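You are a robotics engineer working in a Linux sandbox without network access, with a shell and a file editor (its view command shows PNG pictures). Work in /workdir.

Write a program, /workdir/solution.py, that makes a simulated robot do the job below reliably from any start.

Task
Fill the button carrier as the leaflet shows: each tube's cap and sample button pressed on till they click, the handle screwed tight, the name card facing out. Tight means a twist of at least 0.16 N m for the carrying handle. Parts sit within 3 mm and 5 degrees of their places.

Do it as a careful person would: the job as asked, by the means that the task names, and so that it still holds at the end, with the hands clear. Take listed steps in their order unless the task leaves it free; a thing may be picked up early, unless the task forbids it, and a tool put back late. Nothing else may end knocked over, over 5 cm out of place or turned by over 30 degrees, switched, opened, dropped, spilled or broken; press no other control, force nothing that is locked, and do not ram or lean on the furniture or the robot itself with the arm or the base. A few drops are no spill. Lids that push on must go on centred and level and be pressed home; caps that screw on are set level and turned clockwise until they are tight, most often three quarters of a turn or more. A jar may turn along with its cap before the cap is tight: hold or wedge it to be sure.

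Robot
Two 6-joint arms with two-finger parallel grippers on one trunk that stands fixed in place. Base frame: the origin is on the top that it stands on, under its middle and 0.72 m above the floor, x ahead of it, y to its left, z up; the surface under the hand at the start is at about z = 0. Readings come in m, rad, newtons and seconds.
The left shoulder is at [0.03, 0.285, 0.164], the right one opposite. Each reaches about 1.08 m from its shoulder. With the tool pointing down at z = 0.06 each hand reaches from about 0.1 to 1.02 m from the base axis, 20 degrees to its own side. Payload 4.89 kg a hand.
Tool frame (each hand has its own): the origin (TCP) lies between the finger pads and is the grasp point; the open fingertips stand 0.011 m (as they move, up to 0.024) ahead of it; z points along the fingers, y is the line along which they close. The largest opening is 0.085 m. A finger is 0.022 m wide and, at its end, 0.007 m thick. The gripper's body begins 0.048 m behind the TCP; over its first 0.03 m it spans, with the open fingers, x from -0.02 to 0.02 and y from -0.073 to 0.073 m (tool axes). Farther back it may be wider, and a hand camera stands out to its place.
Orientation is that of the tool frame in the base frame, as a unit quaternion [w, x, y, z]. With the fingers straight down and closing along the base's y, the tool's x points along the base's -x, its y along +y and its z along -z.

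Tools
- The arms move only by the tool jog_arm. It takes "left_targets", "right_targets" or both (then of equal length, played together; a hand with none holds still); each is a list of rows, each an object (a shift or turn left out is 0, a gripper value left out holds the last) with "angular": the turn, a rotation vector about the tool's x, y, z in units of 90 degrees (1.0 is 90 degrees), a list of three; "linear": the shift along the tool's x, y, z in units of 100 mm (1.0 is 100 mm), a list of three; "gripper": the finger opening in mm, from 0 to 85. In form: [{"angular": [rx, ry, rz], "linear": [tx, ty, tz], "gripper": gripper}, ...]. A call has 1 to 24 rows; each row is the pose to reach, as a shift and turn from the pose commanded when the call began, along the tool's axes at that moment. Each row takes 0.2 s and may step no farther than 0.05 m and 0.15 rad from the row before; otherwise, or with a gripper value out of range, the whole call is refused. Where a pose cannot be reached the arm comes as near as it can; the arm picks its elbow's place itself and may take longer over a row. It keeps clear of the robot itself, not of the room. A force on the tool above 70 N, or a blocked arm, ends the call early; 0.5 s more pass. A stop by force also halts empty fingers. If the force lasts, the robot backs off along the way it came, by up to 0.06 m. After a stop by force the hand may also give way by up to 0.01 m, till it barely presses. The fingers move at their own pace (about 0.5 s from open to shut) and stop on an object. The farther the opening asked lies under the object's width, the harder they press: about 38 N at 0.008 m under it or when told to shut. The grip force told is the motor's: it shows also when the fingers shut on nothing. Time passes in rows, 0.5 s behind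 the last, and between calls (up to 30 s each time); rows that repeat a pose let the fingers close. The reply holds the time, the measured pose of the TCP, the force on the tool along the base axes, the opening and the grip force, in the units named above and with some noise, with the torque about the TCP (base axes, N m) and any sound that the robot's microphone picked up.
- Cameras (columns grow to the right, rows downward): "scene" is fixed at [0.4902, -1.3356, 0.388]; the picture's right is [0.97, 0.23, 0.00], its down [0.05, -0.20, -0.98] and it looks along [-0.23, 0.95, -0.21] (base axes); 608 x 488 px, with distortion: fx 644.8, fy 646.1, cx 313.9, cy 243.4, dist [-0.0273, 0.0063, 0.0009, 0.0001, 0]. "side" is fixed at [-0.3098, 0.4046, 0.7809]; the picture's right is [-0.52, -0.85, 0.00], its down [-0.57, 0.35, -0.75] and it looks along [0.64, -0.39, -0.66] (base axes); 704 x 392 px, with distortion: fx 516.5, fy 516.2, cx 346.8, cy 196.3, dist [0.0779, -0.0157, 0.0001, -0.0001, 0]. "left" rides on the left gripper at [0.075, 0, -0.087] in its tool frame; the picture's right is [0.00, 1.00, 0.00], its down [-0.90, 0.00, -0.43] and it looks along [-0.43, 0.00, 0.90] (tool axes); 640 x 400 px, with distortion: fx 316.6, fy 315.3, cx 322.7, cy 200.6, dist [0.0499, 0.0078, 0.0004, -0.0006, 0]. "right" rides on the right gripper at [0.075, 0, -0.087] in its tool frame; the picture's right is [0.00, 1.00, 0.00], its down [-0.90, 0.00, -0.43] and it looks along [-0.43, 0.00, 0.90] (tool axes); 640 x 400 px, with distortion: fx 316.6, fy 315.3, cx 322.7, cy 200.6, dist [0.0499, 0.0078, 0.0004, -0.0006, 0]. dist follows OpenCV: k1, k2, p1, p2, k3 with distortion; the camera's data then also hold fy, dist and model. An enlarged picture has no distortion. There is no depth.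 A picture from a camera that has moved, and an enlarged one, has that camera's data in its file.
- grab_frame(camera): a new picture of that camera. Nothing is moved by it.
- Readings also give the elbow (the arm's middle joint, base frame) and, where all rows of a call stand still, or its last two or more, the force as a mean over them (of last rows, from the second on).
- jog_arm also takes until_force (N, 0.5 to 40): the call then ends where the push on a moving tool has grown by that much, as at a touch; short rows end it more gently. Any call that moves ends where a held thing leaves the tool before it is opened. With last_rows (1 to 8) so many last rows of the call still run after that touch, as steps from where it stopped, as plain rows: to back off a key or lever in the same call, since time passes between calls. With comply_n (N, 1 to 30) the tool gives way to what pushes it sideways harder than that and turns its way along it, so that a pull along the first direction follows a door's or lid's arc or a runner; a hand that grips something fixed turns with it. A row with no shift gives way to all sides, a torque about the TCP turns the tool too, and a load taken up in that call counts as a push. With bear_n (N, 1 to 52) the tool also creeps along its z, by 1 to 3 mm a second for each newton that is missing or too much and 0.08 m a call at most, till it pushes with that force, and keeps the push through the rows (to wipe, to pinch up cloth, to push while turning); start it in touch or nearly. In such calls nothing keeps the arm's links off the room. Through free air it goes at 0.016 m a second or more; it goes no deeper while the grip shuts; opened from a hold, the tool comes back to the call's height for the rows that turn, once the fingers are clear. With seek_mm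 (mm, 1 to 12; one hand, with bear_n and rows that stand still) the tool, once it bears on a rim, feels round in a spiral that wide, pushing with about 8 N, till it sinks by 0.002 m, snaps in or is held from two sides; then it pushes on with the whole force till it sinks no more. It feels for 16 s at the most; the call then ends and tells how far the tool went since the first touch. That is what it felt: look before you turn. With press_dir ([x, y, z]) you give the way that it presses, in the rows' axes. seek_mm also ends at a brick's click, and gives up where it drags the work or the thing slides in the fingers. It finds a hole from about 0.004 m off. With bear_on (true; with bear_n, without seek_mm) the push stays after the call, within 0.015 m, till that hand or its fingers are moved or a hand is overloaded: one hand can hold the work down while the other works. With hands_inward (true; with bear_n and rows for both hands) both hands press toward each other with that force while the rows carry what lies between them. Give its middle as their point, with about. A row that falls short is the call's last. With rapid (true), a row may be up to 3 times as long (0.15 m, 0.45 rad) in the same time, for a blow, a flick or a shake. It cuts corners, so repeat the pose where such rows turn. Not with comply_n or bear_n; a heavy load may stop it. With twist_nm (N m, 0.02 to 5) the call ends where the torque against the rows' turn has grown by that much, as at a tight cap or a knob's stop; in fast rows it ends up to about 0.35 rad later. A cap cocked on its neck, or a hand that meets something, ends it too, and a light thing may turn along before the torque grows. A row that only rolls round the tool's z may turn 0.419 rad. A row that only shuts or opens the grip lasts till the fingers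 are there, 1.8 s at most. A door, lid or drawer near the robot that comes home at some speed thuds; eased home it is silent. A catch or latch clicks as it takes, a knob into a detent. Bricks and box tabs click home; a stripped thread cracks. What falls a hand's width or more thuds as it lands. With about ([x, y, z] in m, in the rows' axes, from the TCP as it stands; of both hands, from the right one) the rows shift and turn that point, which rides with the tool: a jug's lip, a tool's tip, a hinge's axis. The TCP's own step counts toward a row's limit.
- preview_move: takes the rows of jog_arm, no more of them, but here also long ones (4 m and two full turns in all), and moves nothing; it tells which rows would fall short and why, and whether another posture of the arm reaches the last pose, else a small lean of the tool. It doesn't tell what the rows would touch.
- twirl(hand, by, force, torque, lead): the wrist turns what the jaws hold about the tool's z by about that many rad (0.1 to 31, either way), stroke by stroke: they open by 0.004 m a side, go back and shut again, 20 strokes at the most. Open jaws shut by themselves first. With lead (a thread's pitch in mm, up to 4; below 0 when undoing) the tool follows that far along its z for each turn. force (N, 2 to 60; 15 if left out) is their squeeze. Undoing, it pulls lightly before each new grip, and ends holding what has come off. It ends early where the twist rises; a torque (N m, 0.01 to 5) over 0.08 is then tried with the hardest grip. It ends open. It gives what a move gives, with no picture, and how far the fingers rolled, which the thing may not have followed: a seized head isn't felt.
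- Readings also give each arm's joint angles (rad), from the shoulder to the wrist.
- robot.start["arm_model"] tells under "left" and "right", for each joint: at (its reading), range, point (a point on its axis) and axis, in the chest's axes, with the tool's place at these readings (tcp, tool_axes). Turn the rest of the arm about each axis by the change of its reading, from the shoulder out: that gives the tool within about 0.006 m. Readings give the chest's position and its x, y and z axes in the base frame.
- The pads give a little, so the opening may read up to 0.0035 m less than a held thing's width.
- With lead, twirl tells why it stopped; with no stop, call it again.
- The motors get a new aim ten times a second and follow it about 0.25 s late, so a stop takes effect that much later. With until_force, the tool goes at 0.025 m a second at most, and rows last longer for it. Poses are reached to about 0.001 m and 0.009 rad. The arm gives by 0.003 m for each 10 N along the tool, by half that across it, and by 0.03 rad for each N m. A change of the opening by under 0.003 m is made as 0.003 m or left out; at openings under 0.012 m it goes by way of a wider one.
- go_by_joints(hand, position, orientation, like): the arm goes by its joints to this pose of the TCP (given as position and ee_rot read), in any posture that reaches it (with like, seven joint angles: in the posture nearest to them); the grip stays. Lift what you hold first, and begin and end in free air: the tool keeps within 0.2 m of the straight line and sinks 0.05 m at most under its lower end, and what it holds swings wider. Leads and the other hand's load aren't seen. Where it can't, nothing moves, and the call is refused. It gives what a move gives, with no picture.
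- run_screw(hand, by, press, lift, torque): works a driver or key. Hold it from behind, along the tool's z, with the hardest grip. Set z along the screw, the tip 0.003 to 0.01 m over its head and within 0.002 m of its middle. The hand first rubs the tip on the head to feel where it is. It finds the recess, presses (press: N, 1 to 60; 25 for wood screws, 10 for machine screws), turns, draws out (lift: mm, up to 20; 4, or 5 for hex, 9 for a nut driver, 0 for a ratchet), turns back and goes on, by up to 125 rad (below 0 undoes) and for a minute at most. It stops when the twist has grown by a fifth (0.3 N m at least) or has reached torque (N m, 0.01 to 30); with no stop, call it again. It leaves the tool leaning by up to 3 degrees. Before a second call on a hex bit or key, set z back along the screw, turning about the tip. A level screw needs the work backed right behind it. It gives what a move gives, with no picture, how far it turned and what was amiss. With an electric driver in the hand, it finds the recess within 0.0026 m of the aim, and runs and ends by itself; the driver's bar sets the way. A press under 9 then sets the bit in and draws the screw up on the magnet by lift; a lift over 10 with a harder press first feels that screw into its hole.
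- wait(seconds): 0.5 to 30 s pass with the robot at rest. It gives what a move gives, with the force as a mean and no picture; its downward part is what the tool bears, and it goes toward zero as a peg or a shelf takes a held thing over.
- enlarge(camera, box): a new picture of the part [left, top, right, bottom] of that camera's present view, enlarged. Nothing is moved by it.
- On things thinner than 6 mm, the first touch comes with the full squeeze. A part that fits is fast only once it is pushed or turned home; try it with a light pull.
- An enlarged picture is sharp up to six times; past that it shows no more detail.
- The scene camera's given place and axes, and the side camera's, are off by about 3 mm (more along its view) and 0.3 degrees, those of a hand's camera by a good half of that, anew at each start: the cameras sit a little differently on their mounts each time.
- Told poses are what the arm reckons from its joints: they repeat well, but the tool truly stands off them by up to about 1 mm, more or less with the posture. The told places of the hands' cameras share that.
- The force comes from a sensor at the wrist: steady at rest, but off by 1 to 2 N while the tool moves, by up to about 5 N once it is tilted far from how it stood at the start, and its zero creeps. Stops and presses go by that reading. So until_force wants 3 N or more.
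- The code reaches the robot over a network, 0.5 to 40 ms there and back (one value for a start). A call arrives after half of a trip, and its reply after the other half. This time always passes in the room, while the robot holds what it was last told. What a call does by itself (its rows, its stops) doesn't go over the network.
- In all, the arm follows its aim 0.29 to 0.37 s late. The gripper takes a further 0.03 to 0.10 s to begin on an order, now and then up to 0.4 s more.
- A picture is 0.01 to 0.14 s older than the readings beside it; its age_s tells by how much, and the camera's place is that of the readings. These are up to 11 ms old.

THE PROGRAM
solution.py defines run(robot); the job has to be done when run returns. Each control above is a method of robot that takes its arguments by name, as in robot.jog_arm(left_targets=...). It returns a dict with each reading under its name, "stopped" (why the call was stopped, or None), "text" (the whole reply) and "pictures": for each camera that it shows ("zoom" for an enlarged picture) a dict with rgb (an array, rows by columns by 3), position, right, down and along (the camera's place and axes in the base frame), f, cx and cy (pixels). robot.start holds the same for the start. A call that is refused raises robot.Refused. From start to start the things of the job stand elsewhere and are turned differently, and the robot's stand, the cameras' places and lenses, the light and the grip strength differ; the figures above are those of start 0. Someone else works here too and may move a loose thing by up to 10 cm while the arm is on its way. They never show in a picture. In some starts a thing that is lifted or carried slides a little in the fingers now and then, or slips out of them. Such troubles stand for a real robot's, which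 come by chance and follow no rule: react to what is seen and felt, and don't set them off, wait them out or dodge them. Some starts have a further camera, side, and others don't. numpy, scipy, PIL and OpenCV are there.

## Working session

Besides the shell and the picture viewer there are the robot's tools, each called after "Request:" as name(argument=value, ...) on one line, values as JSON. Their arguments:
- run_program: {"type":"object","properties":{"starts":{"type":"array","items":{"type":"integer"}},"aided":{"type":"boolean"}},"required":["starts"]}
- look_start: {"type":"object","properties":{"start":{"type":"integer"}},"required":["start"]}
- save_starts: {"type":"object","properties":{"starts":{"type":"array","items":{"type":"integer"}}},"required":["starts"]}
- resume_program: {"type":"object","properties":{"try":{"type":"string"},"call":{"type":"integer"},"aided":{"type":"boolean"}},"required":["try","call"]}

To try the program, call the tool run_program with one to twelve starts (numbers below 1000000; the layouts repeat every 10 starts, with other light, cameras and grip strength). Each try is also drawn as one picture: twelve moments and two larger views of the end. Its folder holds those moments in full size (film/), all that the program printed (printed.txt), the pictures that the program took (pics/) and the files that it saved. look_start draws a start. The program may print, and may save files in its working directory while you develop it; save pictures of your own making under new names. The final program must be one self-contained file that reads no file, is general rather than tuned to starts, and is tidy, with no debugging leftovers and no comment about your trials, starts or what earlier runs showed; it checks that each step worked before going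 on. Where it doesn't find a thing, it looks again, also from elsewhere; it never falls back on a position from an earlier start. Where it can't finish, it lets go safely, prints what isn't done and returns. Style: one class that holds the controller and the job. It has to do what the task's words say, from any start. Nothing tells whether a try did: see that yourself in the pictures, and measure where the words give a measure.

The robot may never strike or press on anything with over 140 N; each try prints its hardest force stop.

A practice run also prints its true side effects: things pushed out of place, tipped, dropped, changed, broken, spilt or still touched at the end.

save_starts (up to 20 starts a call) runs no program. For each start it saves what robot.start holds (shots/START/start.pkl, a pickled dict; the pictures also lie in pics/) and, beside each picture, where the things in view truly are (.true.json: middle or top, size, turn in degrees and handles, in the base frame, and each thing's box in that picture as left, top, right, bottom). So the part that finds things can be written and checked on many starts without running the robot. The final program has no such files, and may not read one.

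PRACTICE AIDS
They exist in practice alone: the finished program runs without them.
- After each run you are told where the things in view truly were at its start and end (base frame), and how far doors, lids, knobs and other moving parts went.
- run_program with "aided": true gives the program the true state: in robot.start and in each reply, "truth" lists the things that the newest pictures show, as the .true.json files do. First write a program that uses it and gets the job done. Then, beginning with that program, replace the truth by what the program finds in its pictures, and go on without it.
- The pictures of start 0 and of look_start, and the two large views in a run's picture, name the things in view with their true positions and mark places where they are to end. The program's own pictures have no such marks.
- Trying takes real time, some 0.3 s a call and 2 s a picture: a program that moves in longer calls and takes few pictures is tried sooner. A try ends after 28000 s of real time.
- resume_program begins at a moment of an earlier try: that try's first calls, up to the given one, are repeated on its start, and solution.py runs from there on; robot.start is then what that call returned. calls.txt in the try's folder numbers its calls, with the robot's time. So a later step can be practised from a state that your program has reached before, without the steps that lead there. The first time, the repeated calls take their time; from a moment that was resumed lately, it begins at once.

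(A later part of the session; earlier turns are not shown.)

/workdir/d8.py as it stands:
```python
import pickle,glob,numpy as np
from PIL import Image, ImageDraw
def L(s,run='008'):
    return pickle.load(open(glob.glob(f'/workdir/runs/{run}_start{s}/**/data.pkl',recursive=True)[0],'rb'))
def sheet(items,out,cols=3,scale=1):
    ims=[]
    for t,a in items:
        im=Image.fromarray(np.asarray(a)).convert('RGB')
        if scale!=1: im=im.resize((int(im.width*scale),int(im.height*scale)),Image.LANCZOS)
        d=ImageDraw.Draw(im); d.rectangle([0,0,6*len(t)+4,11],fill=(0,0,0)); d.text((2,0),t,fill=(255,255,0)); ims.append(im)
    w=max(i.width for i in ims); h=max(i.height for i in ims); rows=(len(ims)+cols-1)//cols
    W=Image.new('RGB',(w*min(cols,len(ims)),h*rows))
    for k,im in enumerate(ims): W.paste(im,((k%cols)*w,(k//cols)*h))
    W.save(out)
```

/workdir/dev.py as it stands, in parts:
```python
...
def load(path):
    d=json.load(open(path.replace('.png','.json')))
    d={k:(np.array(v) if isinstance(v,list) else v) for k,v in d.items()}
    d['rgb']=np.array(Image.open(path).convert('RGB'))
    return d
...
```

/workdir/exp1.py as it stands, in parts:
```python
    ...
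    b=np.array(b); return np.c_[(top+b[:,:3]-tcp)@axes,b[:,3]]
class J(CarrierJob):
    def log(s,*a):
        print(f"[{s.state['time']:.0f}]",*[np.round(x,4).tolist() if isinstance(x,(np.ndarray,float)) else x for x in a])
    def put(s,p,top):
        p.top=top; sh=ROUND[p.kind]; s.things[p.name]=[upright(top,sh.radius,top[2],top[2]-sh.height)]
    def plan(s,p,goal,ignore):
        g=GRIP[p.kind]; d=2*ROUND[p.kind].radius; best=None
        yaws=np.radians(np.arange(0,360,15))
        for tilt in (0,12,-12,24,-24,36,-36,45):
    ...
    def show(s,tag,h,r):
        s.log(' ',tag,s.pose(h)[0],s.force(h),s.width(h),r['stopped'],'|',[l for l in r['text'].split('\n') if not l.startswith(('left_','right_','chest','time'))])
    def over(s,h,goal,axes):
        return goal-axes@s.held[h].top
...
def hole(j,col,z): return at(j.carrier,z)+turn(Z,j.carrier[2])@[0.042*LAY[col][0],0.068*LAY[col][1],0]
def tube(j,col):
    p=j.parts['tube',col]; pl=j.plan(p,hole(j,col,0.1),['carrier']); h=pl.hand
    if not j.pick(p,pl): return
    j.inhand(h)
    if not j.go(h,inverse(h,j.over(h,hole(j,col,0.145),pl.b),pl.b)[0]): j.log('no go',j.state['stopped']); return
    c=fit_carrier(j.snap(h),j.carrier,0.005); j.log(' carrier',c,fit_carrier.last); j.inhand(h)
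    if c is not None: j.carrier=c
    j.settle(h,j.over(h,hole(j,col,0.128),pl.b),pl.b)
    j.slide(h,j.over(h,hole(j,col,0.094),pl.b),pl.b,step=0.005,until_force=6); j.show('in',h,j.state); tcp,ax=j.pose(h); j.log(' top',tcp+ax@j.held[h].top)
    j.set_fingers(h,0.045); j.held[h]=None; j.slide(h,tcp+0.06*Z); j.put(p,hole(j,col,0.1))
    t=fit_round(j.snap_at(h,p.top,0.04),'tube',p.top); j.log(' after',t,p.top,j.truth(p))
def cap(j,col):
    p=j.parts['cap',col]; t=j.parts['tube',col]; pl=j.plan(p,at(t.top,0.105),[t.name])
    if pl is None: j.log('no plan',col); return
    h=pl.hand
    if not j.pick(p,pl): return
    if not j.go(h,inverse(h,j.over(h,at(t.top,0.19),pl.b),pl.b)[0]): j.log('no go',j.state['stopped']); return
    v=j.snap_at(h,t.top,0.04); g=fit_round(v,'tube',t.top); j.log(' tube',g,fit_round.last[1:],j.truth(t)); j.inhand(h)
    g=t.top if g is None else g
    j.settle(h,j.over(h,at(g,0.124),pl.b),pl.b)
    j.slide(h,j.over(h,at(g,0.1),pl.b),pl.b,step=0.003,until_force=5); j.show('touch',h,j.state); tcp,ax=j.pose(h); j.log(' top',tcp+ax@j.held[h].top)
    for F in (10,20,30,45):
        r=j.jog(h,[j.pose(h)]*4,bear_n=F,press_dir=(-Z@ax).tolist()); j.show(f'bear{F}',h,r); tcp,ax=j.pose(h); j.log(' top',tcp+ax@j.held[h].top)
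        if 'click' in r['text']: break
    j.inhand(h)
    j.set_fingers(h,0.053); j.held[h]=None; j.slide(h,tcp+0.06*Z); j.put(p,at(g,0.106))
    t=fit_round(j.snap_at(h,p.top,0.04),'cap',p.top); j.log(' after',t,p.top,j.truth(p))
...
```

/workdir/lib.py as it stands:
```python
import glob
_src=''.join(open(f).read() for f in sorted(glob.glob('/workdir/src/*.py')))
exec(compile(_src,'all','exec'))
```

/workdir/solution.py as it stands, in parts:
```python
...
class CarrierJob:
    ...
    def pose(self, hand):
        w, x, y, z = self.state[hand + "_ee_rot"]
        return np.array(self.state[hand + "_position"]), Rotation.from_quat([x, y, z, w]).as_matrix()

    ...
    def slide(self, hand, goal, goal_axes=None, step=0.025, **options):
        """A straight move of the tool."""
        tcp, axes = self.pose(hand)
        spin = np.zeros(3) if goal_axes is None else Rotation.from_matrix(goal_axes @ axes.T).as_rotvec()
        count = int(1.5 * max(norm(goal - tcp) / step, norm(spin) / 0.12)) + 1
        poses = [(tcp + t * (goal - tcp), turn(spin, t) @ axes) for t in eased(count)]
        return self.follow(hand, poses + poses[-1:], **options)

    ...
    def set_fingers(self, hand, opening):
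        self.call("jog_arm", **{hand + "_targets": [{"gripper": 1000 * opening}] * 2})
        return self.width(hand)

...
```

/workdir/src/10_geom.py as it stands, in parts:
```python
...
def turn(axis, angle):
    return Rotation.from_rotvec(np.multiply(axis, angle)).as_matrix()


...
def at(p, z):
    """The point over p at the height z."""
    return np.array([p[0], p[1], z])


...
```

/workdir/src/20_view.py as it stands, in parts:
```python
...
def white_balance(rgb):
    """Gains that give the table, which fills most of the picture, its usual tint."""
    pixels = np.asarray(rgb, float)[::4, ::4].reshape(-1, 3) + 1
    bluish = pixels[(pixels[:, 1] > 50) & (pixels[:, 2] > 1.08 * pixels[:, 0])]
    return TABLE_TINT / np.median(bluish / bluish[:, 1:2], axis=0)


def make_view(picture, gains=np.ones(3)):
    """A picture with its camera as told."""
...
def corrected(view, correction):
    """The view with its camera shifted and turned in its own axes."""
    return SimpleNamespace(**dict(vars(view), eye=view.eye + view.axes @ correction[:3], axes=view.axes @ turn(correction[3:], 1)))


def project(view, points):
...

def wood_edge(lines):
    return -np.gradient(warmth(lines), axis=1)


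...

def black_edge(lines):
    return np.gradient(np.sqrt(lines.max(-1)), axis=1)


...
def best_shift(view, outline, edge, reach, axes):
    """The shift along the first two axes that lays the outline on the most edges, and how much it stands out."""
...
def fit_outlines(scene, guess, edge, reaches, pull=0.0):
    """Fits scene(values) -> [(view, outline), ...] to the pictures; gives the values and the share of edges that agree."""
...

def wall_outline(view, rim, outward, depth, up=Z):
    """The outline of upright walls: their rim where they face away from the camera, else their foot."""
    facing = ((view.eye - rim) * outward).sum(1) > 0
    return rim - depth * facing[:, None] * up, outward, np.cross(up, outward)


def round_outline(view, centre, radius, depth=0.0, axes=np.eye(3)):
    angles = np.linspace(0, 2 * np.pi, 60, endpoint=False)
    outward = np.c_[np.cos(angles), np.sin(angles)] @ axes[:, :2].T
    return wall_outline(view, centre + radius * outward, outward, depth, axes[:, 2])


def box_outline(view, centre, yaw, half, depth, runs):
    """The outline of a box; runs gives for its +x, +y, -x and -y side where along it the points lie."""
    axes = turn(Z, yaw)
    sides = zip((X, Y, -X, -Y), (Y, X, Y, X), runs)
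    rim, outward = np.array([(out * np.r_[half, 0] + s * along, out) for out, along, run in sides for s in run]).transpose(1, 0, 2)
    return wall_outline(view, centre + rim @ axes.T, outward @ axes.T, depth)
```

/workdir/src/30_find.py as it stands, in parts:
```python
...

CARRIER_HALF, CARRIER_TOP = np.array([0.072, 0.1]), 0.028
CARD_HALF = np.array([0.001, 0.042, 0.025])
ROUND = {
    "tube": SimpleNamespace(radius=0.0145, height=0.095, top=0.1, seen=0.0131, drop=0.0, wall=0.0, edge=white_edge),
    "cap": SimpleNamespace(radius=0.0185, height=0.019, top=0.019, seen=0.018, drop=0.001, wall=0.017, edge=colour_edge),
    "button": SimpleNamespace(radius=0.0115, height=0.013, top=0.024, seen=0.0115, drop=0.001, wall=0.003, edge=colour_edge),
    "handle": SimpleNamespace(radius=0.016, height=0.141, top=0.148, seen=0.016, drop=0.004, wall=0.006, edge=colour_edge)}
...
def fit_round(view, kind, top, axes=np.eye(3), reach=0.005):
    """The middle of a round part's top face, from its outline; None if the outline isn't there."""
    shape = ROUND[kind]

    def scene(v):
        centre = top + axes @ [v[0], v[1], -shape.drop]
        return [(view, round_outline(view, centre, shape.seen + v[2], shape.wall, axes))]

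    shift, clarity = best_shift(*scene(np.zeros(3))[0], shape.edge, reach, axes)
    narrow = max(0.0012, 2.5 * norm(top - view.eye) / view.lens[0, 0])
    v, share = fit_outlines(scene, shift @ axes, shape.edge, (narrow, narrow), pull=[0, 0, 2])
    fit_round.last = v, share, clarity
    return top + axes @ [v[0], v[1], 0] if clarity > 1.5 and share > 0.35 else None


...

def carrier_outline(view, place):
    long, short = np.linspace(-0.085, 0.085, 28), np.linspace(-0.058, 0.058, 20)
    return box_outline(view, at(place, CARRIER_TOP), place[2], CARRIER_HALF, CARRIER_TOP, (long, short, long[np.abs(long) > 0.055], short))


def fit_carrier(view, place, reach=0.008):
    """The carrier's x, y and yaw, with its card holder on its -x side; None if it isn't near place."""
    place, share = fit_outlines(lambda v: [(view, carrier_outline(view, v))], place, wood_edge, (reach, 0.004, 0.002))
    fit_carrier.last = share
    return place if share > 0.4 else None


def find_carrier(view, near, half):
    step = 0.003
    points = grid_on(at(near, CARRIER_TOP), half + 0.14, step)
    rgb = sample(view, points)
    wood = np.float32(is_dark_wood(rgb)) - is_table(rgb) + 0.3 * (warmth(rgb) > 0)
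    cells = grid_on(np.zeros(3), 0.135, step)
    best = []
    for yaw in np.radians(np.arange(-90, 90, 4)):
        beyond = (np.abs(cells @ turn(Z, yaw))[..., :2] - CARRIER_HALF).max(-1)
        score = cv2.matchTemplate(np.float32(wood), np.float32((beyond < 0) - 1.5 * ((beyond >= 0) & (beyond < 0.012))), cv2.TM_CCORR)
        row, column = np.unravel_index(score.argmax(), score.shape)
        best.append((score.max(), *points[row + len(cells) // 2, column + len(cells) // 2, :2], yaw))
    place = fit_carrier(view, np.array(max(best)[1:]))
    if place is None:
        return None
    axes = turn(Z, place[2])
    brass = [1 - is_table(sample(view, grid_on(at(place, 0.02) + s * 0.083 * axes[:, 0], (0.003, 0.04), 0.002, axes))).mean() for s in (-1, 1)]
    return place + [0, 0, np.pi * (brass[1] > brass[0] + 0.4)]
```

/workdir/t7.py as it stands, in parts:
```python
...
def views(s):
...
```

View /workdir/v/a.png

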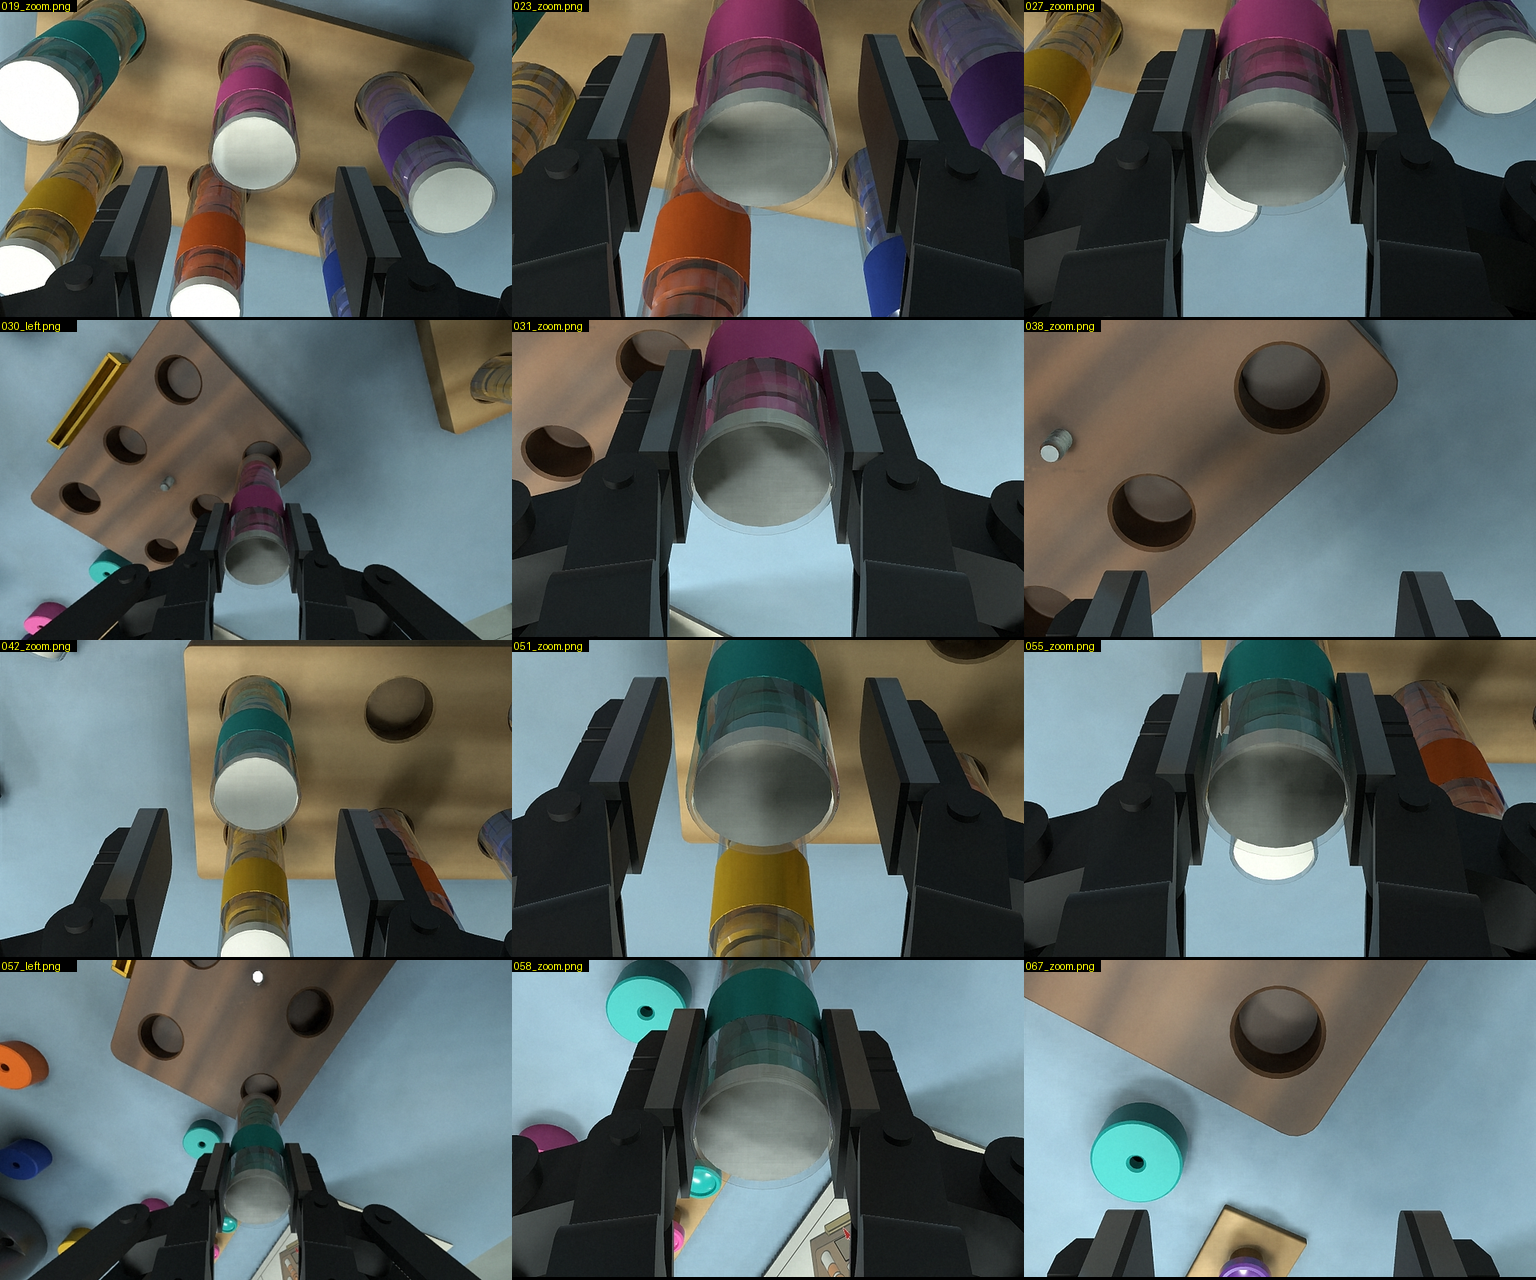

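```bash
cd /workdir; cat >> d8.py <<'E'
import json,cv2
def pic(path):
    d=json.load(open(path.replace('.png','.json'))); d['rgb']=np.array(Image.open(path).convert('RGB')); return d
def dots(im,uv,k=1,col=(255,0,0),r=1):
    for u in np.reshape(uv,(-1,2)):
        if np.all(np.abs(u)<5000): cv2.circle(im,tuple(int(round(x)) for x in (u+.5)*k-.5),r,col,-1)
    return im
def big(rgb,k): return cv2.resize(np.ascontiguousarray(rgb),None,fx=k,fy=k,interpolation=cv2.INTER_CUBIC)
E
cat > t10.py <<'E'
from t7 import *
np.set_printoptions(precision=2,suppress=True,linewidth=190)
HOLES=np.array([(a*0.042,b*0.068,0) for a in (1,-1) for b in (1,0,-1)])
C={0:(210,-25),4:(160,75),8:(160,75),7:(210,25)}
R=[]
for s in (20,21,22,23,24,25,26,27,29):
    V,T,D=views(s); p=np.r_[C.get(s%10,C[0]),0]/1000
    W=[v for k,v in V.items() if 'calleft' in k]
    def scene(x):
        out=[]
        for i,w in enumerate(W):
            q=x[:3]+np.r_[x[7+2*i:9+2*i],0]
            out+=[(w,round_outline(w,at(q,x[3])+turn(Z,q[2])@(h*[x[5]/0.042,x[6]/0.068,0]),x[4])) for h in HOLES]
        return out
    x,q=fit_outlines(scene,np.r_[p,0.03,0.0165,0.042,0.068,np.zeros(8)],colour_edge,(0.0015,0.0012,0.001),pull=np.r_[np.zeros(7),np.ones(8)*1.0])
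    print(s,x[:7]*1e3,x[7:]*1e3,round(q,2)); R.append(x[3:7])
    def scene2(y): return [(w,box_outline(w,at(y,y[3]),y[2],y[4:6],y[3],(np.linspace(-0.085,0.085,28),np.linspace(-0.058,0.058,20),np.r_[np.linspace(-0.085,-0.055,6),np.linspace(0.055,0.085,6)],np.linspace(-0.058,0.058,20)))) for w in W]
    y,q=fit_outlines(scene2,np.r_[p,0.028,0.072,0.1],colour_edge,(0.003,0.0015,0.0012)); print('      ',y*1e3,round(q,2))
print(np.mean(R,0)*1e3)
P='runs/009_start20/pics/'; g=white_balance(pic(P+'012_left.png')['rgb']); ims=[]
for f in ('030_left.png','057_left.png'):
    d=pic(P+f); v=corrected(make_view(d,g),np.array([.0009,.0008,.0008,0,0,0])); im=big(d['rgb'],2)
    p=np.array([0.21,-0.025,0]); dots(im,project(v,carrier_outline(v,p)[0]),2)
    for h in HOLES: dots(im,project(v,round_outline(v,at(p,0.03)+h,0.0165)[0][::2]),2,(0,255,0))
    ims.append((f,im[:700,:900]))
sheet(ims,'v/a.png',2)
E
python3 t10.py
```

```text
20 [209.53 -25.07  -4.08  30.29  16.19  41.82  67.73] [-0.21 -0.07  0.04  0.05  0.43 -0.1  -0.02  0.27] 0.87
       [209.67 -25.2   -3.9   28.42  71.9   99.9 ] 0.88
21 [210.15 -25.6   -4.77  29.97  16.23  41.91  67.88] [-0.33  0.3  -0.08  0.07  0.07 -0.58  0.2  -0.13] 0.86
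       [210.17 -25.83  -4.5   28.9   71.79  99.91] 0.89
22 [210.56 -24.75   2.45  30.13  16.11  41.85  67.7 ] [ 0.12  0.08 -0.2  -0.05 -0.45  0.04  0.11 -0.07] 0.81
       [210.4  -24.81   3.13  29.23  71.54  99.45] 0.87
23 [209.59 -24.8   -4.86  30.19  16.16  41.92  67.85] [ 0.37  0.12  0.19 -0.12 -0.12  0.44 -0.14 -0.09] 0.83
       [209.6  -24.93  -4.98  29.25  71.68  99.67] 0.83
24 [159.74  74.71  -1.26  30.19  16.21  41.87  67.83] [ 0.09  0.47  0.05 -0.03 -0.18  0.03 -0.02 -0.08] 0.86
       [159.6   74.83  -1.08  29.85  71.49  99.26] 0.93
25 [210.14 -25.25   2.81  30.96  16.12  41.81  67.67] [-0.57  0.08  0.07  0.07 -0.21 -0.83  0.25 -0.12] 0.81
       [210.12 -25.45   3.59  30.17  71.41  99.32] 0.81
26 [210.21 -24.89  -0.49  31.11  15.99  41.69  67.44] [-0.04  0.35  0.3   0.04 -0.14 -0.45  0.92 -0.05] 0.75
       [210.3  -24.9    1.04  30.87  70.99  98.81] 0.8
27 [210.27  24.29   1.58  30.17  16.12  41.83  67.68] [-0.44 -0.09  0.    0.14 -0.03 -0.1   0.16  0.07] 0.8
       [210.26  24.22   2.03  28.91  71.65  99.56] 0.86
29 [209.87 -25.01   0.46  30.39  16.04  41.81  67.71] [ 0.41  0.17  0.05 -0.17 -0.14  0.16 -0.03 -0.16] 0.76
       [209.8  -25.29   0.69  29.37  71.54  99.48] 0.85
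[30.38 16.13 41.83 67.72]
```

View /workdir/v/a.png

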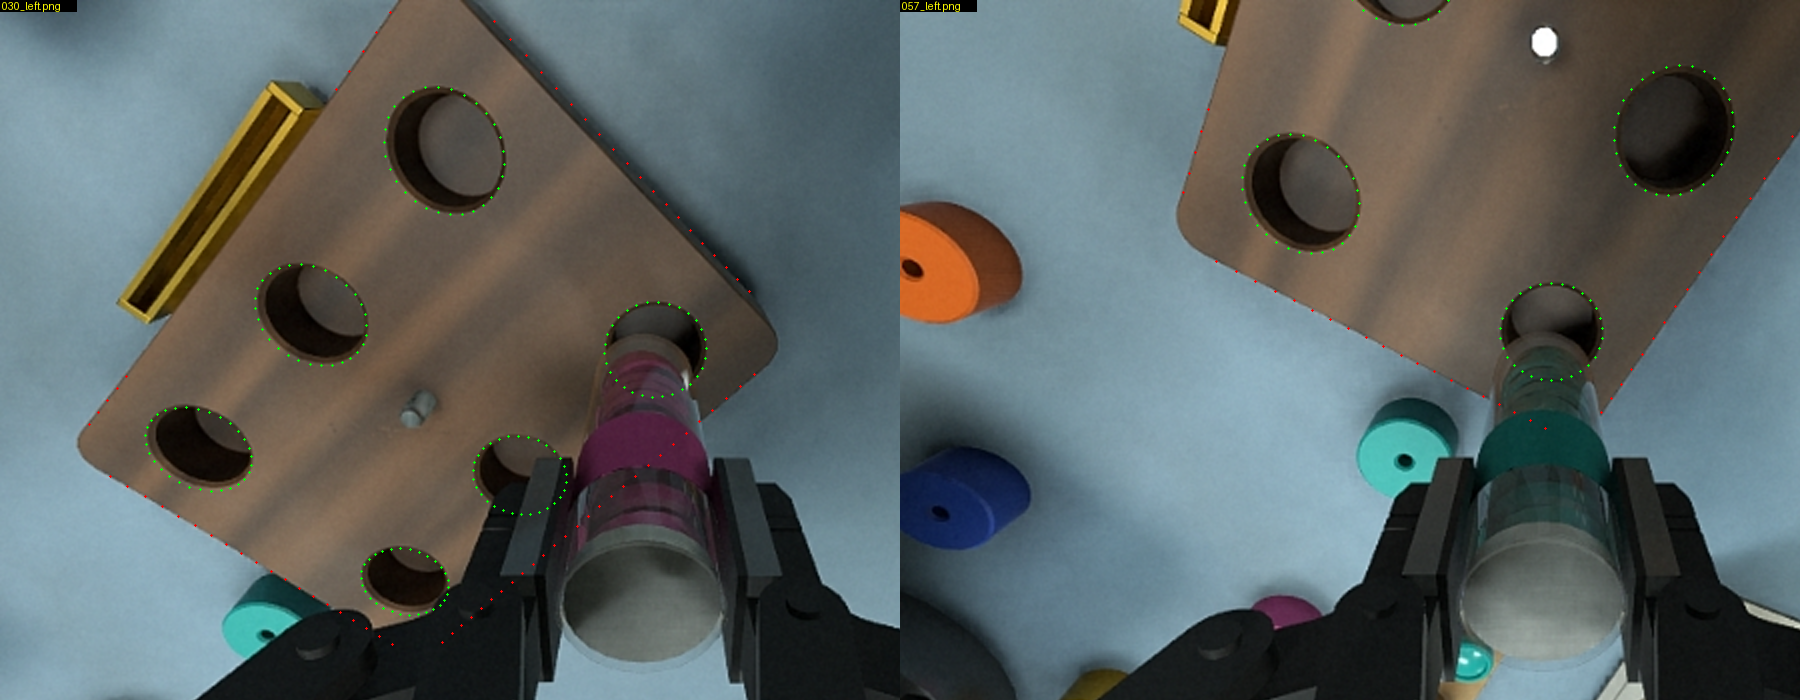

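```bash
cd /workdir; python3 - <<'E'
s=open('src/30_find.py').read()
s=s.replace("CARRIER_HALF, CARRIER_TOP = np.array([0.072, 0.1]), 0.028","CARRIER_HALF, CARRIER_TOP = np.array([0.072, 0.1]), 0.03\nHOLES = np.array([(0.042 * row, 0.068 * column, 0) for row in (1, -1) for column in (1, 0, -1)])")
s=s.replace("wall=0.0, edge=white_edge","wall=0.003").replace(", edge=colour_edge","").replace("shape.edge","colour_edge")
s=s.replace('''        return [(view, round_outline(view, centre, shape.seen + v[2], shape.wall, axes))]
''','''        walls = (0, shape.wall) if kind == "tube" else (shape.wall,)
        return [(view, joined([round_outline(view, centre, shape.seen + v[2], wall, axes) for wall in walls]))]
''')
a=s.index('def carrier_outline'); b=s.index('def find_carrier')
s=s[:a]+'''def carrier_outline(view, place):
    axes = turn(Z, place[2])
    long, short = np.linspace(-0.085, 0.085, 60), np.linspace(-0.058, 0.058, 40)
    rim = box_outline(at(place, CARRIER_TOP - 0.0006), axes, CARRIER_HALF, (long, short, long[np.abs(long) > 0.055], short))
    return joined([rim] + [round_outline(view, at(place, CARRIER_TOP) + axes @ hole, 0.0163, count=30) for hole in HOLES])


def fit_carrier(view, place, reach=0.006):
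    """The carrier's x, y and yaw, with its card holder on its -x side; None if it isn't near place."""
    place = place + best_shift(view, carrier_outline(view, place), colour_edge, reach, np.eye(3))[0]
    narrow = max(0.0012, 2 * norm(at(place, CARRIER_TOP) - view.eye) / view.lens[0, 0])
    place, share = fit_outlines(lambda v: [(view, carrier_outline(view, v))], place, colour_edge, (2 * narrow, narrow, narrow))
    clarity = best_shift(view, carrier_outline(view, place), colour_edge, 0.006, np.eye(3))[1]
    fit_carrier.last = share, clarity
    return place if clarity > 1.7 else None


'''+s[b:]
s=s.replace("np.arange(-90, 90, 4)","np.arange(-90, 90, 3)")
open('src/30_find.py','w').write(s)
s=open('src/20_view.py').read()
a=s.index('def wall_outline')
s=s[:a]+'''def round_outline(view, centre, radius, wall=0.0, axes=np.eye(3), count=60):
    """Points, outward directions and tangents of a cylinder: its rim, or its foot where the wall faces the camera."""
    angles = np.linspace(0, 2 * np.pi, count, endpoint=False)
    outward = np.c_[np.cos(angles), np.sin(angles)] @ axes[:, :2].T
    facing = outward @ (view.eye - centre) > radius
    return centre + radius * outward - wall * facing[:, None] * axes[:, 2], outward, np.cross(axes[:, 2], outward)


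def box_outline(centre, axes, half, runs):
    """The same for a rectangle; runs gives for its +x, +y, -x and -y side where along it the points lie."""
    sides = zip((X, Y, -X, -Y), (Y, X, Y, X), runs)
    rows = [(out * np.r_[half, 0] + s * along, out, along) for out, along, run in sides for s in run]
    points, outward, tangent = np.array(rows).transpose(1, 0, 2) @ axes.T
    return centre + points, outward, tangent


def joined(outlines):
    return [np.concatenate(each) for each in zip(*outlines)]
'''
a=s.index('def wood_edge'); b=s.index('def black_edge'); s=s[:a]+s[b:]
open('src/20_view.py','w').write(s)
E
cat > t11.py <<'E'
from t7 import *
np.set_printoptions(precision=2,suppress=True,linewidth=190)
P='runs/009_start20/pics/'; g=white_balance(pic(P+'012_left.png')['rgb'])
for f in ('030_left.png','057_left.png'):
    d=pic(P+f); v=corrected(make_view(d,g),np.array([.0009,.0008,.0008,0,0,0]))
    print(fit_carrier(v,np.array([0.207,-0.028,0.01]))*[1e3,1e3,57.3],fit_carrier.last)
    print(fit_carrier(v,np.array([0.23,-0.05,0.01])),fit_carrier.last)
for f,t in (('019',(.281,.287,.1)),('023',(.281,.287,.1)),('027',(.2804,.2877,.1502)),('031',(0.2496, 0.041, 0.1451)),('042',(.263,.221,.1)),('051',(.263,.221,.1)),('055',(0.2618, 0.222, 0.1502)),('038',(0.252, 0.0409, 0.1)),('067',(0.252, -0.0928, 0.1))):
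    d=pic(P+f+'_zoom.png'); v=corrected(make_view(d,g),np.array([.0009,.0008,.0008,0,0,0])); r=fit_round(v,'tube',np.array(t)); print(f,None if r is None else (r-t)*1e3,fit_round.last)
for s in range(20,30):
    V,T,D=views(s); p=find_carrier(V['C'],np.array([0.2,0,0]),0.15); print(s,None if p is None else p*[1e3,1e3,57.3],np.array(fit_carrier.last),end=' | ')
    for k in ('calleft3','calright1','calright3','calright0'):
        if k in V: q=fit_carrier(V[k],p); print(q*[1e3,1e3,57.3],round(float(fit_carrier.last[1]),1),end=' ')
    print()
E
python3 t11.py | sed 's/np.float..//g; s/array//g'
```

```text
[210.13 -24.32  -0.06] ((0.49122807017543857), (2.4519455))
None ((0.22807017543859648), (1.1825733))
[210.08 -24.2   -0.2 ] ((0.49122807017543857), (3.3864524))
None ((0.2777777777777778), (1.1127254))
019 [-1.27  0.22  0.  ] (([-0.,  0., -0.]), (0.8416666666666667), (4.0221004))
023 [-2.13  0.11  0.  ] (([-0.,  0., -0.]), (0.7833333333333333), (2.5914881))
027 [-1.15  0.46  0.  ] (([-0.,  0., -0.]), (0.9333333333333333), (2.674148))
031 [-0.8   0.56  0.  ] (([-0.,  0., -0.]), (0.8416666666666667), (2.9103713))
042 [-0.84  0.86  0.  ] (([-0.,  0., -0.]), (0.7666666666666667), (3.5910258))
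051 [-2.16  1.11  0.  ] (([-0.,  0., -0.]), (0.7083333333333334), (2.7772622))
055 [-0.76  0.57  0.  ] (([-0.,  0., -0.]), (0.8166666666666667), (2.7718792))
038 None (([-0.01,  0.  , -0.  ]), (0.15833333333333333), (1.2969267))
067 None (([-0.  ,  0.01,  0.  ]), (0.30833333333333335), (1.8988371))
20 [206.82 -25.59  -0.18] [0.46 1.73] | [209.39 -24.94  -0.24] 4.0 [208.57 -24.51   0.02] 2.5 [208.44 -24.78  -0.07] 3.0 [207.85 -25.12  -0.41] 2.5 
21 [210.45 -24.9   -0.08] [0.44 1.84] | [210.25 -25.73  -0.22] 4.1 [210.11 -24.73   0.26] 2.8 [210.45 -24.43   0.23] 3.4 [210.36 -25.12   0.08] 3.0 
22 [209.55 -24.58   0.11] [0.62 2.12] | [210.39 -24.89   0.11] 3.6 [209.55 -24.66   0.07] 3.9 [209.79 -24.43   0.08] 4.7 [209.07 -24.89   0.02] 3.8 
23 [208.58 -25.9   -0.01] [0.49 1.88] | [209.35 -24.94  -0.24] 3.6 [209.48 -24.86   0.02] 2.8 [209.7  -24.97  -0.03] 3.5 [208.55 -25.3   -0.29] 2.9 
24 [158.56  73.9    0.01] [0.53 1.96] | [159.6   74.61  -0.06] 4.2 [159.31  74.93   0.1 ] 3.2 [159.42  74.65   0.03] 3.8 [159.62  74.99  -0.24] 3.3 
25 [209.71 -25.03   0.16] [0.5 1.9] | [210.35 -25.53   0.18] 3.6 [209.64 -24.4    0.25] 3.1 [210.32 -24.69   0.2 ] 3.9 [210.32 -24.31   0.  ] 3.2 
26 [210.57 -25.27   0.07] [0.45 1.92] | [210.94 -24.98   0.01] 3.1 [209.93 -25.06   0.13] 3.2 [210.34 -24.65   0.15] 3.6 [209.72 -25.93   0.03] 3.2 
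27 [209.21  24.01   0.05] [0.52 1.99] | [210.22  24.54   0.14] 3.6 [209.48  25.12   0.32] 2.8 [209.69  24.52   0.21] 3.5 [209.53  25.94   0.07] 3.3 
28 [160.13  74.41   0.1 ] [0.65 2.15] | [160.09  75.46   0.14] 4.1 [160.85  75.34   0.07] 4.9 [159.19  75.5    0.07] 4.1 
29 [208.64 -26.1    0.08] [0.44 1.82] | [209.56 -25.11   0.11] 3.5 [209.83 -25.14   0.  ] 2.9 [209.81 -25.37   0.04] 3.5 [208.45 -25.41  -0.09] 3.0 
```

```bash
cd /workdir; cat > t11.py <<'E'
from t7 import *
np.set_printoptions(precision=2,suppress=True,linewidth=190)
P='runs/009_start20/pics/'; g=white_balance(pic(P+'012_left.png')['rgb'])
for drop,wall in ((0.001,0.003),(0.0015,0.003),(0.002,0.003),(0.002,0.002),(0.0015,0.0025),(0.0025,0.003)):
  ROUND['tube'].drop=drop; ROUND['tube'].wall=wall; print(drop,wall,end=': ')
  for f,t in (('019',(.281,.287,.1)),('023',(.281,.287,.1)),('042',(.263,.221,.1)),('051',(.263,.221,.1))):
    d=pic(P+f+'_zoom.png'); v=corrected(make_view(d,g),np.array([.0009,.0008,.0008,0,0,0])); r=fit_round(v,'tube',np.array(t)); print(f,(r-t)[:2]*1e3,'%.2f %.2f %.1f'%(fit_round.last[0][2]*1e3,*fit_round.last[1:]),end=' | ')
  print()
ROUND['tube'].drop=0.002;ROUND['tube'].wall=0.003; ims=[]
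for f,t in (('019',(.281,.287,.1)),('023',(.281,.287,.1))):
    d=pic(P+f+'_zoom.png'); v=corrected(make_view(d,g),np.array([.0009,.0008,.0008,0,0,0])); r=fit_round(v,'tube',np.array(t)); im=big(d['rgb'],3)
    for w in (0,0.003): dots(im,project(v,round_outline(v,r-0.002*Z,0.0131,w)[0]),3)
    dots(im,project(v,round_outline(v,r,0.0145)[0]),3,(0,255,0))
    for z in (0.018,0.044): dots(im,project(v,round_outline(v,r-z*Z,0.0147)[0]),3,(0,255,255))
    ims.append((f,im[:850,600:1350]))
sheet(ims,'v/a.png',2)
E
python3 t11.py | sed 's/np.float..//g; s/array//g'
```

```text
0.001 0.003: 019 [-0.7   0.22] -0.07 0.84 4.2 | 023 [-1.21  0.16] -0.01 0.80 2.8 | 042 [-0.29  0.72] -0.05 0.76 3.7 | 051 [-1.29  0.92] -0.02 0.72 3.1 | 
0.0015 0.003: 019 [-0.42  0.22] -0.02 0.82 4.1 | 023 [-0.7   0.17] 0.03 0.82 2.8 | 042 [-0.02  0.64] -0.00 0.75 3.6 | 051 [-0.84  0.77] 0.06 0.78 3.3 | 
0.002 0.003: 019 [-0.13  0.22] 0.03 0.82 4.0 | 023 [-0.22  0.17] 0.10 0.84 2.8 | 042 [0.25 0.56] 0.04 0.74 3.5 | 051 [-0.39  0.65] 0.13 0.78 3.2 | 
0.002 0.002: 019 [-0.1   0.23] 0.01 0.81 3.7 | 023 [-0.07  0.13] 0.03 0.69 2.6 | 042 [0.27 0.56] 0.02 0.78 3.3 | 051 [-0.06  0.63] -0.10 0.71 2.9 | 
0.0015 0.0025: 019 [-0.39  0.23] -0.03 0.82 4.0 | 023 [-0.92  0.16] 0.19 0.74 2.5 | 042 [-0.    0.64] -0.01 0.77 3.4 | 051 [-1.02  0.77] 0.20 0.70 3.0 | 
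0.0025 0.003: 019 [0.16 0.22] 0.07 0.82 3.9 | 023 [0.24 0.16] 0.19 0.84 2.7 | 042 [0.52 0.49] 0.08 0.74 3.4 | 051 [0.23 0.55] 0.08 0.83 3.1 | 
```

View /workdir/v/a.png

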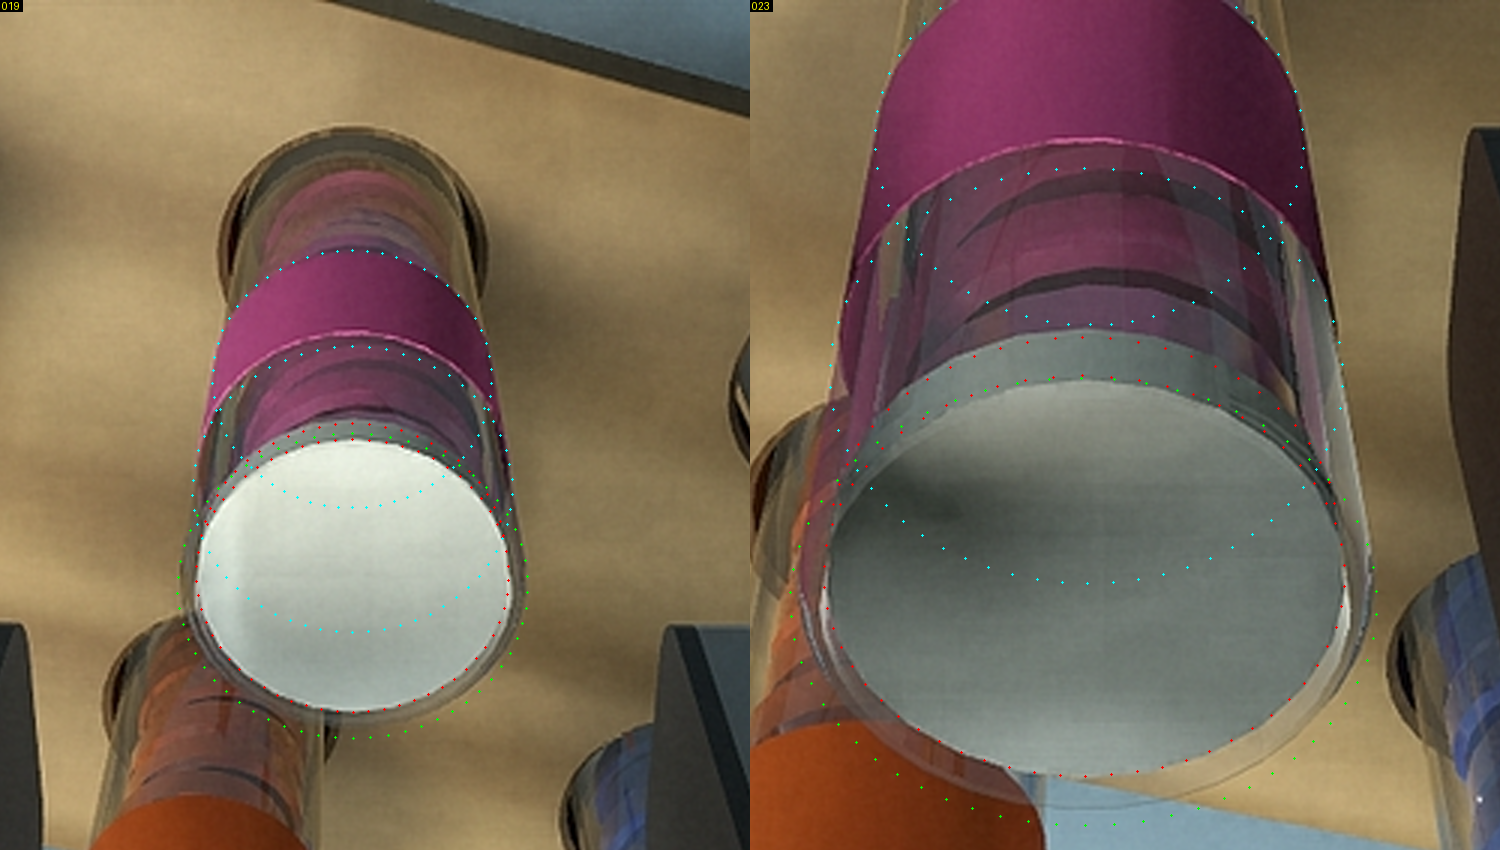

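```bash
cd /workdir; python3 - <<'E'
s=open('src/30_find.py').read()
s=s.replace("seen=0.0131, drop=0.0, wall=0.003","seen=0.0132, drop=0.0021, wall=0.0036").replace("clarity > 1.5 and share > 0.35","clarity > 2 and share > 0.5").replace("return place if clarity > 1.7","return place if clarity > 1.45")
open('src/30_find.py','w').write(s)
s=open('exp1.py').read()
s=s.replace("""*[np.round(x,4).tolist() if isinstance(x,(np.ndarray,float)) else x for x in a])""","""*[fmt(x) for x in a])""")
s=s.replace("class J(CarrierJob):","""def fmt(x):
    if isinstance(x,np.ndarray): return '('+' '.join(f'{v:.4f}' if abs(v)<0.6 else f'{v:.1f}' for v in x.ravel())+')'
    if isinstance(x,(float,np.floating)): return f'{x:.4g}'
    if isinstance(x,(tuple,list)): return '['+' '.join(fmt(v) for v in x)+']'
    return str(x)
class J(CarrierJob):
    def settle(s,hand,goal,axes):
        E=[]
        for _ in range(3):
            if not s.slide(hand,goal,axes): return False
            E.append(np.r_[(s.pose(hand)[0]-goal)*1e3,np.degrees(Rotation.from_matrix(s.pose(hand)[1]@axes.T).magnitude())].round(2).tolist())
            if norm(s.pose(hand)[0]-goal)<0.0003: break
        s.log('   settle',str(E)); return True""")
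s=s.replace("""r['stopped'],'|',[l for l in r['text'].split('\\n') if not l.startswith(('left_','right_','chest','time'))])""","""(r['stopped'] or '')[:60],'|',[l[:150] for l in r['text'].split('\\n') if not l.startswith(('left','right','chest','time','stopped'))])""")
s=s.replace("hole(j,col,0.128)","hole(j,col,0.130)")
s=s.replace("""    j.set_fingers(h,0.045); j.held""","""    assert (tcp+ax@j.held[h].top)[2]<0.105
    j.set_fingers(h,0.045); j.held""")
s=s.replace("""        if 'click' in r['text']: break""","""        if 'click' in r['text'] or tcp[2]<0.09: break""")
open('exp1.py','w').write(s)
E
cat src/*.py exp1.py > solution.py; python3 -c "import solution"
```

```text
(no output)
```

Request:
run_program(starts=[20], aided=true)

```text
start 20: the program ran to its end; ended at 233 s after 167 calls; force stops 0; side effects: none; picture: runs/010_start20/film.png
truly, at the start (base frame, m): pink button tube middle [0.281, 0.287, 0.053], turned -105.0 degrees; yellow button tube middle [0.33, 0.203, 0.053], turned -105.0 degrees; teal button tube middle [0.263, 0.221, 0.053], turned -105.0 degrees; blue button tube middle [0.366, 0.334, 0.053], turned -105.0 degrees; purple button tube middle [0.299, 0.353, 0.053], turned -105.0 degrees; orange button tube middle [0.348, 0.269, 0.053], turned -105.0 degrees; name card middle [0.099, 0.274, 0.033], turned -98.0 degrees; pink cap middle [0.224, -0.29, 0.01], turned 165.0 degrees; pink sample button middle [0.302, -0.296, 0.018], turned -177.0 degrees; yellow cap middle [0.168, -0.373, 0.01], turned -160.0 degrees; yellow sample button middle [0.308, -0.396, 0.018], turned -177.0 degrees; teal cap middle [0.232, -0.169, 0.01], turned -173.0 degrees; teal sample button middle [0.299, -0.247, 0.018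], turned -177.0 degrees; blue cap middle [0.092, -0.276, 0.01], turned 170.0 degrees; blue sample button middle [0.31, -0.446, 0.018], turned -177.0 degrees; purple cap middle [0.238, -0.352, 0.01], turned -180.0 degrees
truly, at the end (base frame, m): pink button tube middle [0.252, 0.043, 0.056], turned -148.0 degrees; yellow button tube middle [0.33, 0.203, 0.053], turned -105.0 degrees; teal button tube middle [0.252, -0.093, 0.056], turned -155.0 degrees; blue button tube middle [0.366, 0.334, 0.053], turned -105.0 degrees; purple button tube middle [0.299, 0.353, 0.053], turned -105.0 degrees; orange button tube middle [0.348, 0.269, 0.053], turned -105.0 degrees; name card middle [0.099, 0.274, 0.033], turned -98.0 degrees; pink cap middle [0.252, 0.042, 0.102], turned -178.0 degrees; pink sample button middle [0.252, 0.043, 0.113], turned -161.0 degrees; yellow cap middle [0.168, -0.373, 0.01], turned -160.0 degrees; yellow sample button middle [0.308, -0.396, 0.018], turned -177.0 degrees; teal cap middle [0.252, -0.093, 0.101], turned -179.0 degrees; teal sample button middle [0.252, -0.093, 0.112], turned -176.0 degrees; blue cap middle [0.092, -0.276, 0.01], turned 170.0 degrees; blue sample button middle [0.311, -0.446, 0.018], turned -177.0 degrees; purple cap middle [0.238, -0.352, 0.01], turned -180.0 degrees
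015 0.0000) [0.7833 2.547]
[177]  grip 0.0224 19.7 (0.0000 -0.6 0.7)
[179]  lift True None 0.0224 (0.5000 0.2000 0.1000)
[183]  cap (0.2542 0.0410 0.1060) [1 3.903] [[0.253 0.042 0.102] 0]
[183]  inhand (0.0015 0.0005 0.0000) -0.0005679 [0.75 3.154] exp (0.2522 0.0424 0.1832) [[0.252 0.042 0.177] 0]
[186]    settle [[0.07, 0.15, 0.6, 0.43], [-0.13, 0.15, -0.2, 0.15]]
[187]   touch (0.2549 0.0395 0.1433) (0.0000 0.3000 1.8) 0.0224 stopped in row 5 (left hand): the force on the tool changed  | []
[187]  top (0.2545 0.0409 0.1242)
[188]   bear10 (0.2550 0.0388 0.1431) (-0.1000 1.0 8.5) 0.0224  | []
[188]  top (0.2546 0.0402 0.1240)
[190]   bear20 (0.2556 0.0381 0.1425) (-0.5000 1.1 18.7) 0.0224  | []
[190]  top (0.2553 0.0394 0.1234)
[191]   bear30 (0.2550 0.0384 0.1382) (-0.3000 1.4 23.3) 0.0224  | []
[191]  top (0.2547 0.0397 0.1191)
[191]  inhand (-0.0020 0.0002 0.0000) -2.938e-05 [0.8667 2.802] exp (0.2547 0.0397 0.1191) [[0.255 0.038 0.117] 7]
[195]  after None (0.2542 0.0410 0.1120) [[0.253 0.042 0.117] 29]
[195] PICK teal button left tilt 0 yaw [285 285] (0.0268 0.0784)
[200]  seen (0.2998 -0.2465 0.0240) [0.9 2.311] [[0.299 -0.246 0.018] 0]
[203]    settle [[0.03, 0.45, 0.17, 0.21], [0.13, 0.55, 0.17, 0.67], [-0.37, -0.95, 0.07, 0.12]]
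[209]    settle [[0.33, 0.15, -0.23, 0.12], [-0.67, -0.65, 0.07, 0.12], [0.43, 0.15, -0.33, 0.37]]
[209]  down True (0.0004 0.0001 -0.0003) (-0.0003 0.0014 0.0000) [0.6 2.039]
[214]  grip 0.0224 6.1 (0.0000 -0.2000 0.7)
[217]  lift True None 0.0224 (0.7 0.0000 0.6)
[219]  cap (0.2533 -0.0944 0.1060) [0.95 4.243] [[0.252 -0.093 0.101] 0]
[219]  inhand (0.0017 0.0008 -0.0000) -0.0001034 [0.8333 2.897] exp (0.2524 -0.0935 0.1845) [[0.253 -0.093 0.178] 0]
[223]    settle [[-0.16, 0.53, 0.11, 0.35], [0.24, -0.67, 0.21, 0.43], [-0.36, 0.33, -0.09, 0.33]]
[225]   touch (0.2534 -0.0963 0.1371) (0.0000 -0.3000 0.5000) 0.0224 stopped in row 7 (left hand): the force on the tool changed  | []
[225]  top (0.2534 -0.0945 0.1184)
[226]   bear10 (0.2528 -0.0964 0.1343) (0.3000 1.7 10.9) 0.0224  | []
[226]  top (0.2528 -0.0947 0.1156)
[228]   bear20 (0.2531 -0.0962 0.1342) (-1.3 3.0 18.3) 0.0224  | []
[228]  top (0.2531 -0.0944 0.1155)
[229]   bear30 (0.2533 -0.0962 0.1342) (-2.5 5.2 30.7) 0.0224  | []
[229]  top (0.2532 -0.0944 0.1155)
[229]  inhand (-0.0035 -0.0001 0.0000) -0.0004707 [0.8333 2.05] exp (0.2532 -0.0944 0.1155) [[0.253 -0.095 0.112] 1]
[233]  after (0.2529 -0.0950 0.1120) (0.2533 -0.0944 0.1120) [[0.252 -0.093 0.112] 0]
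```

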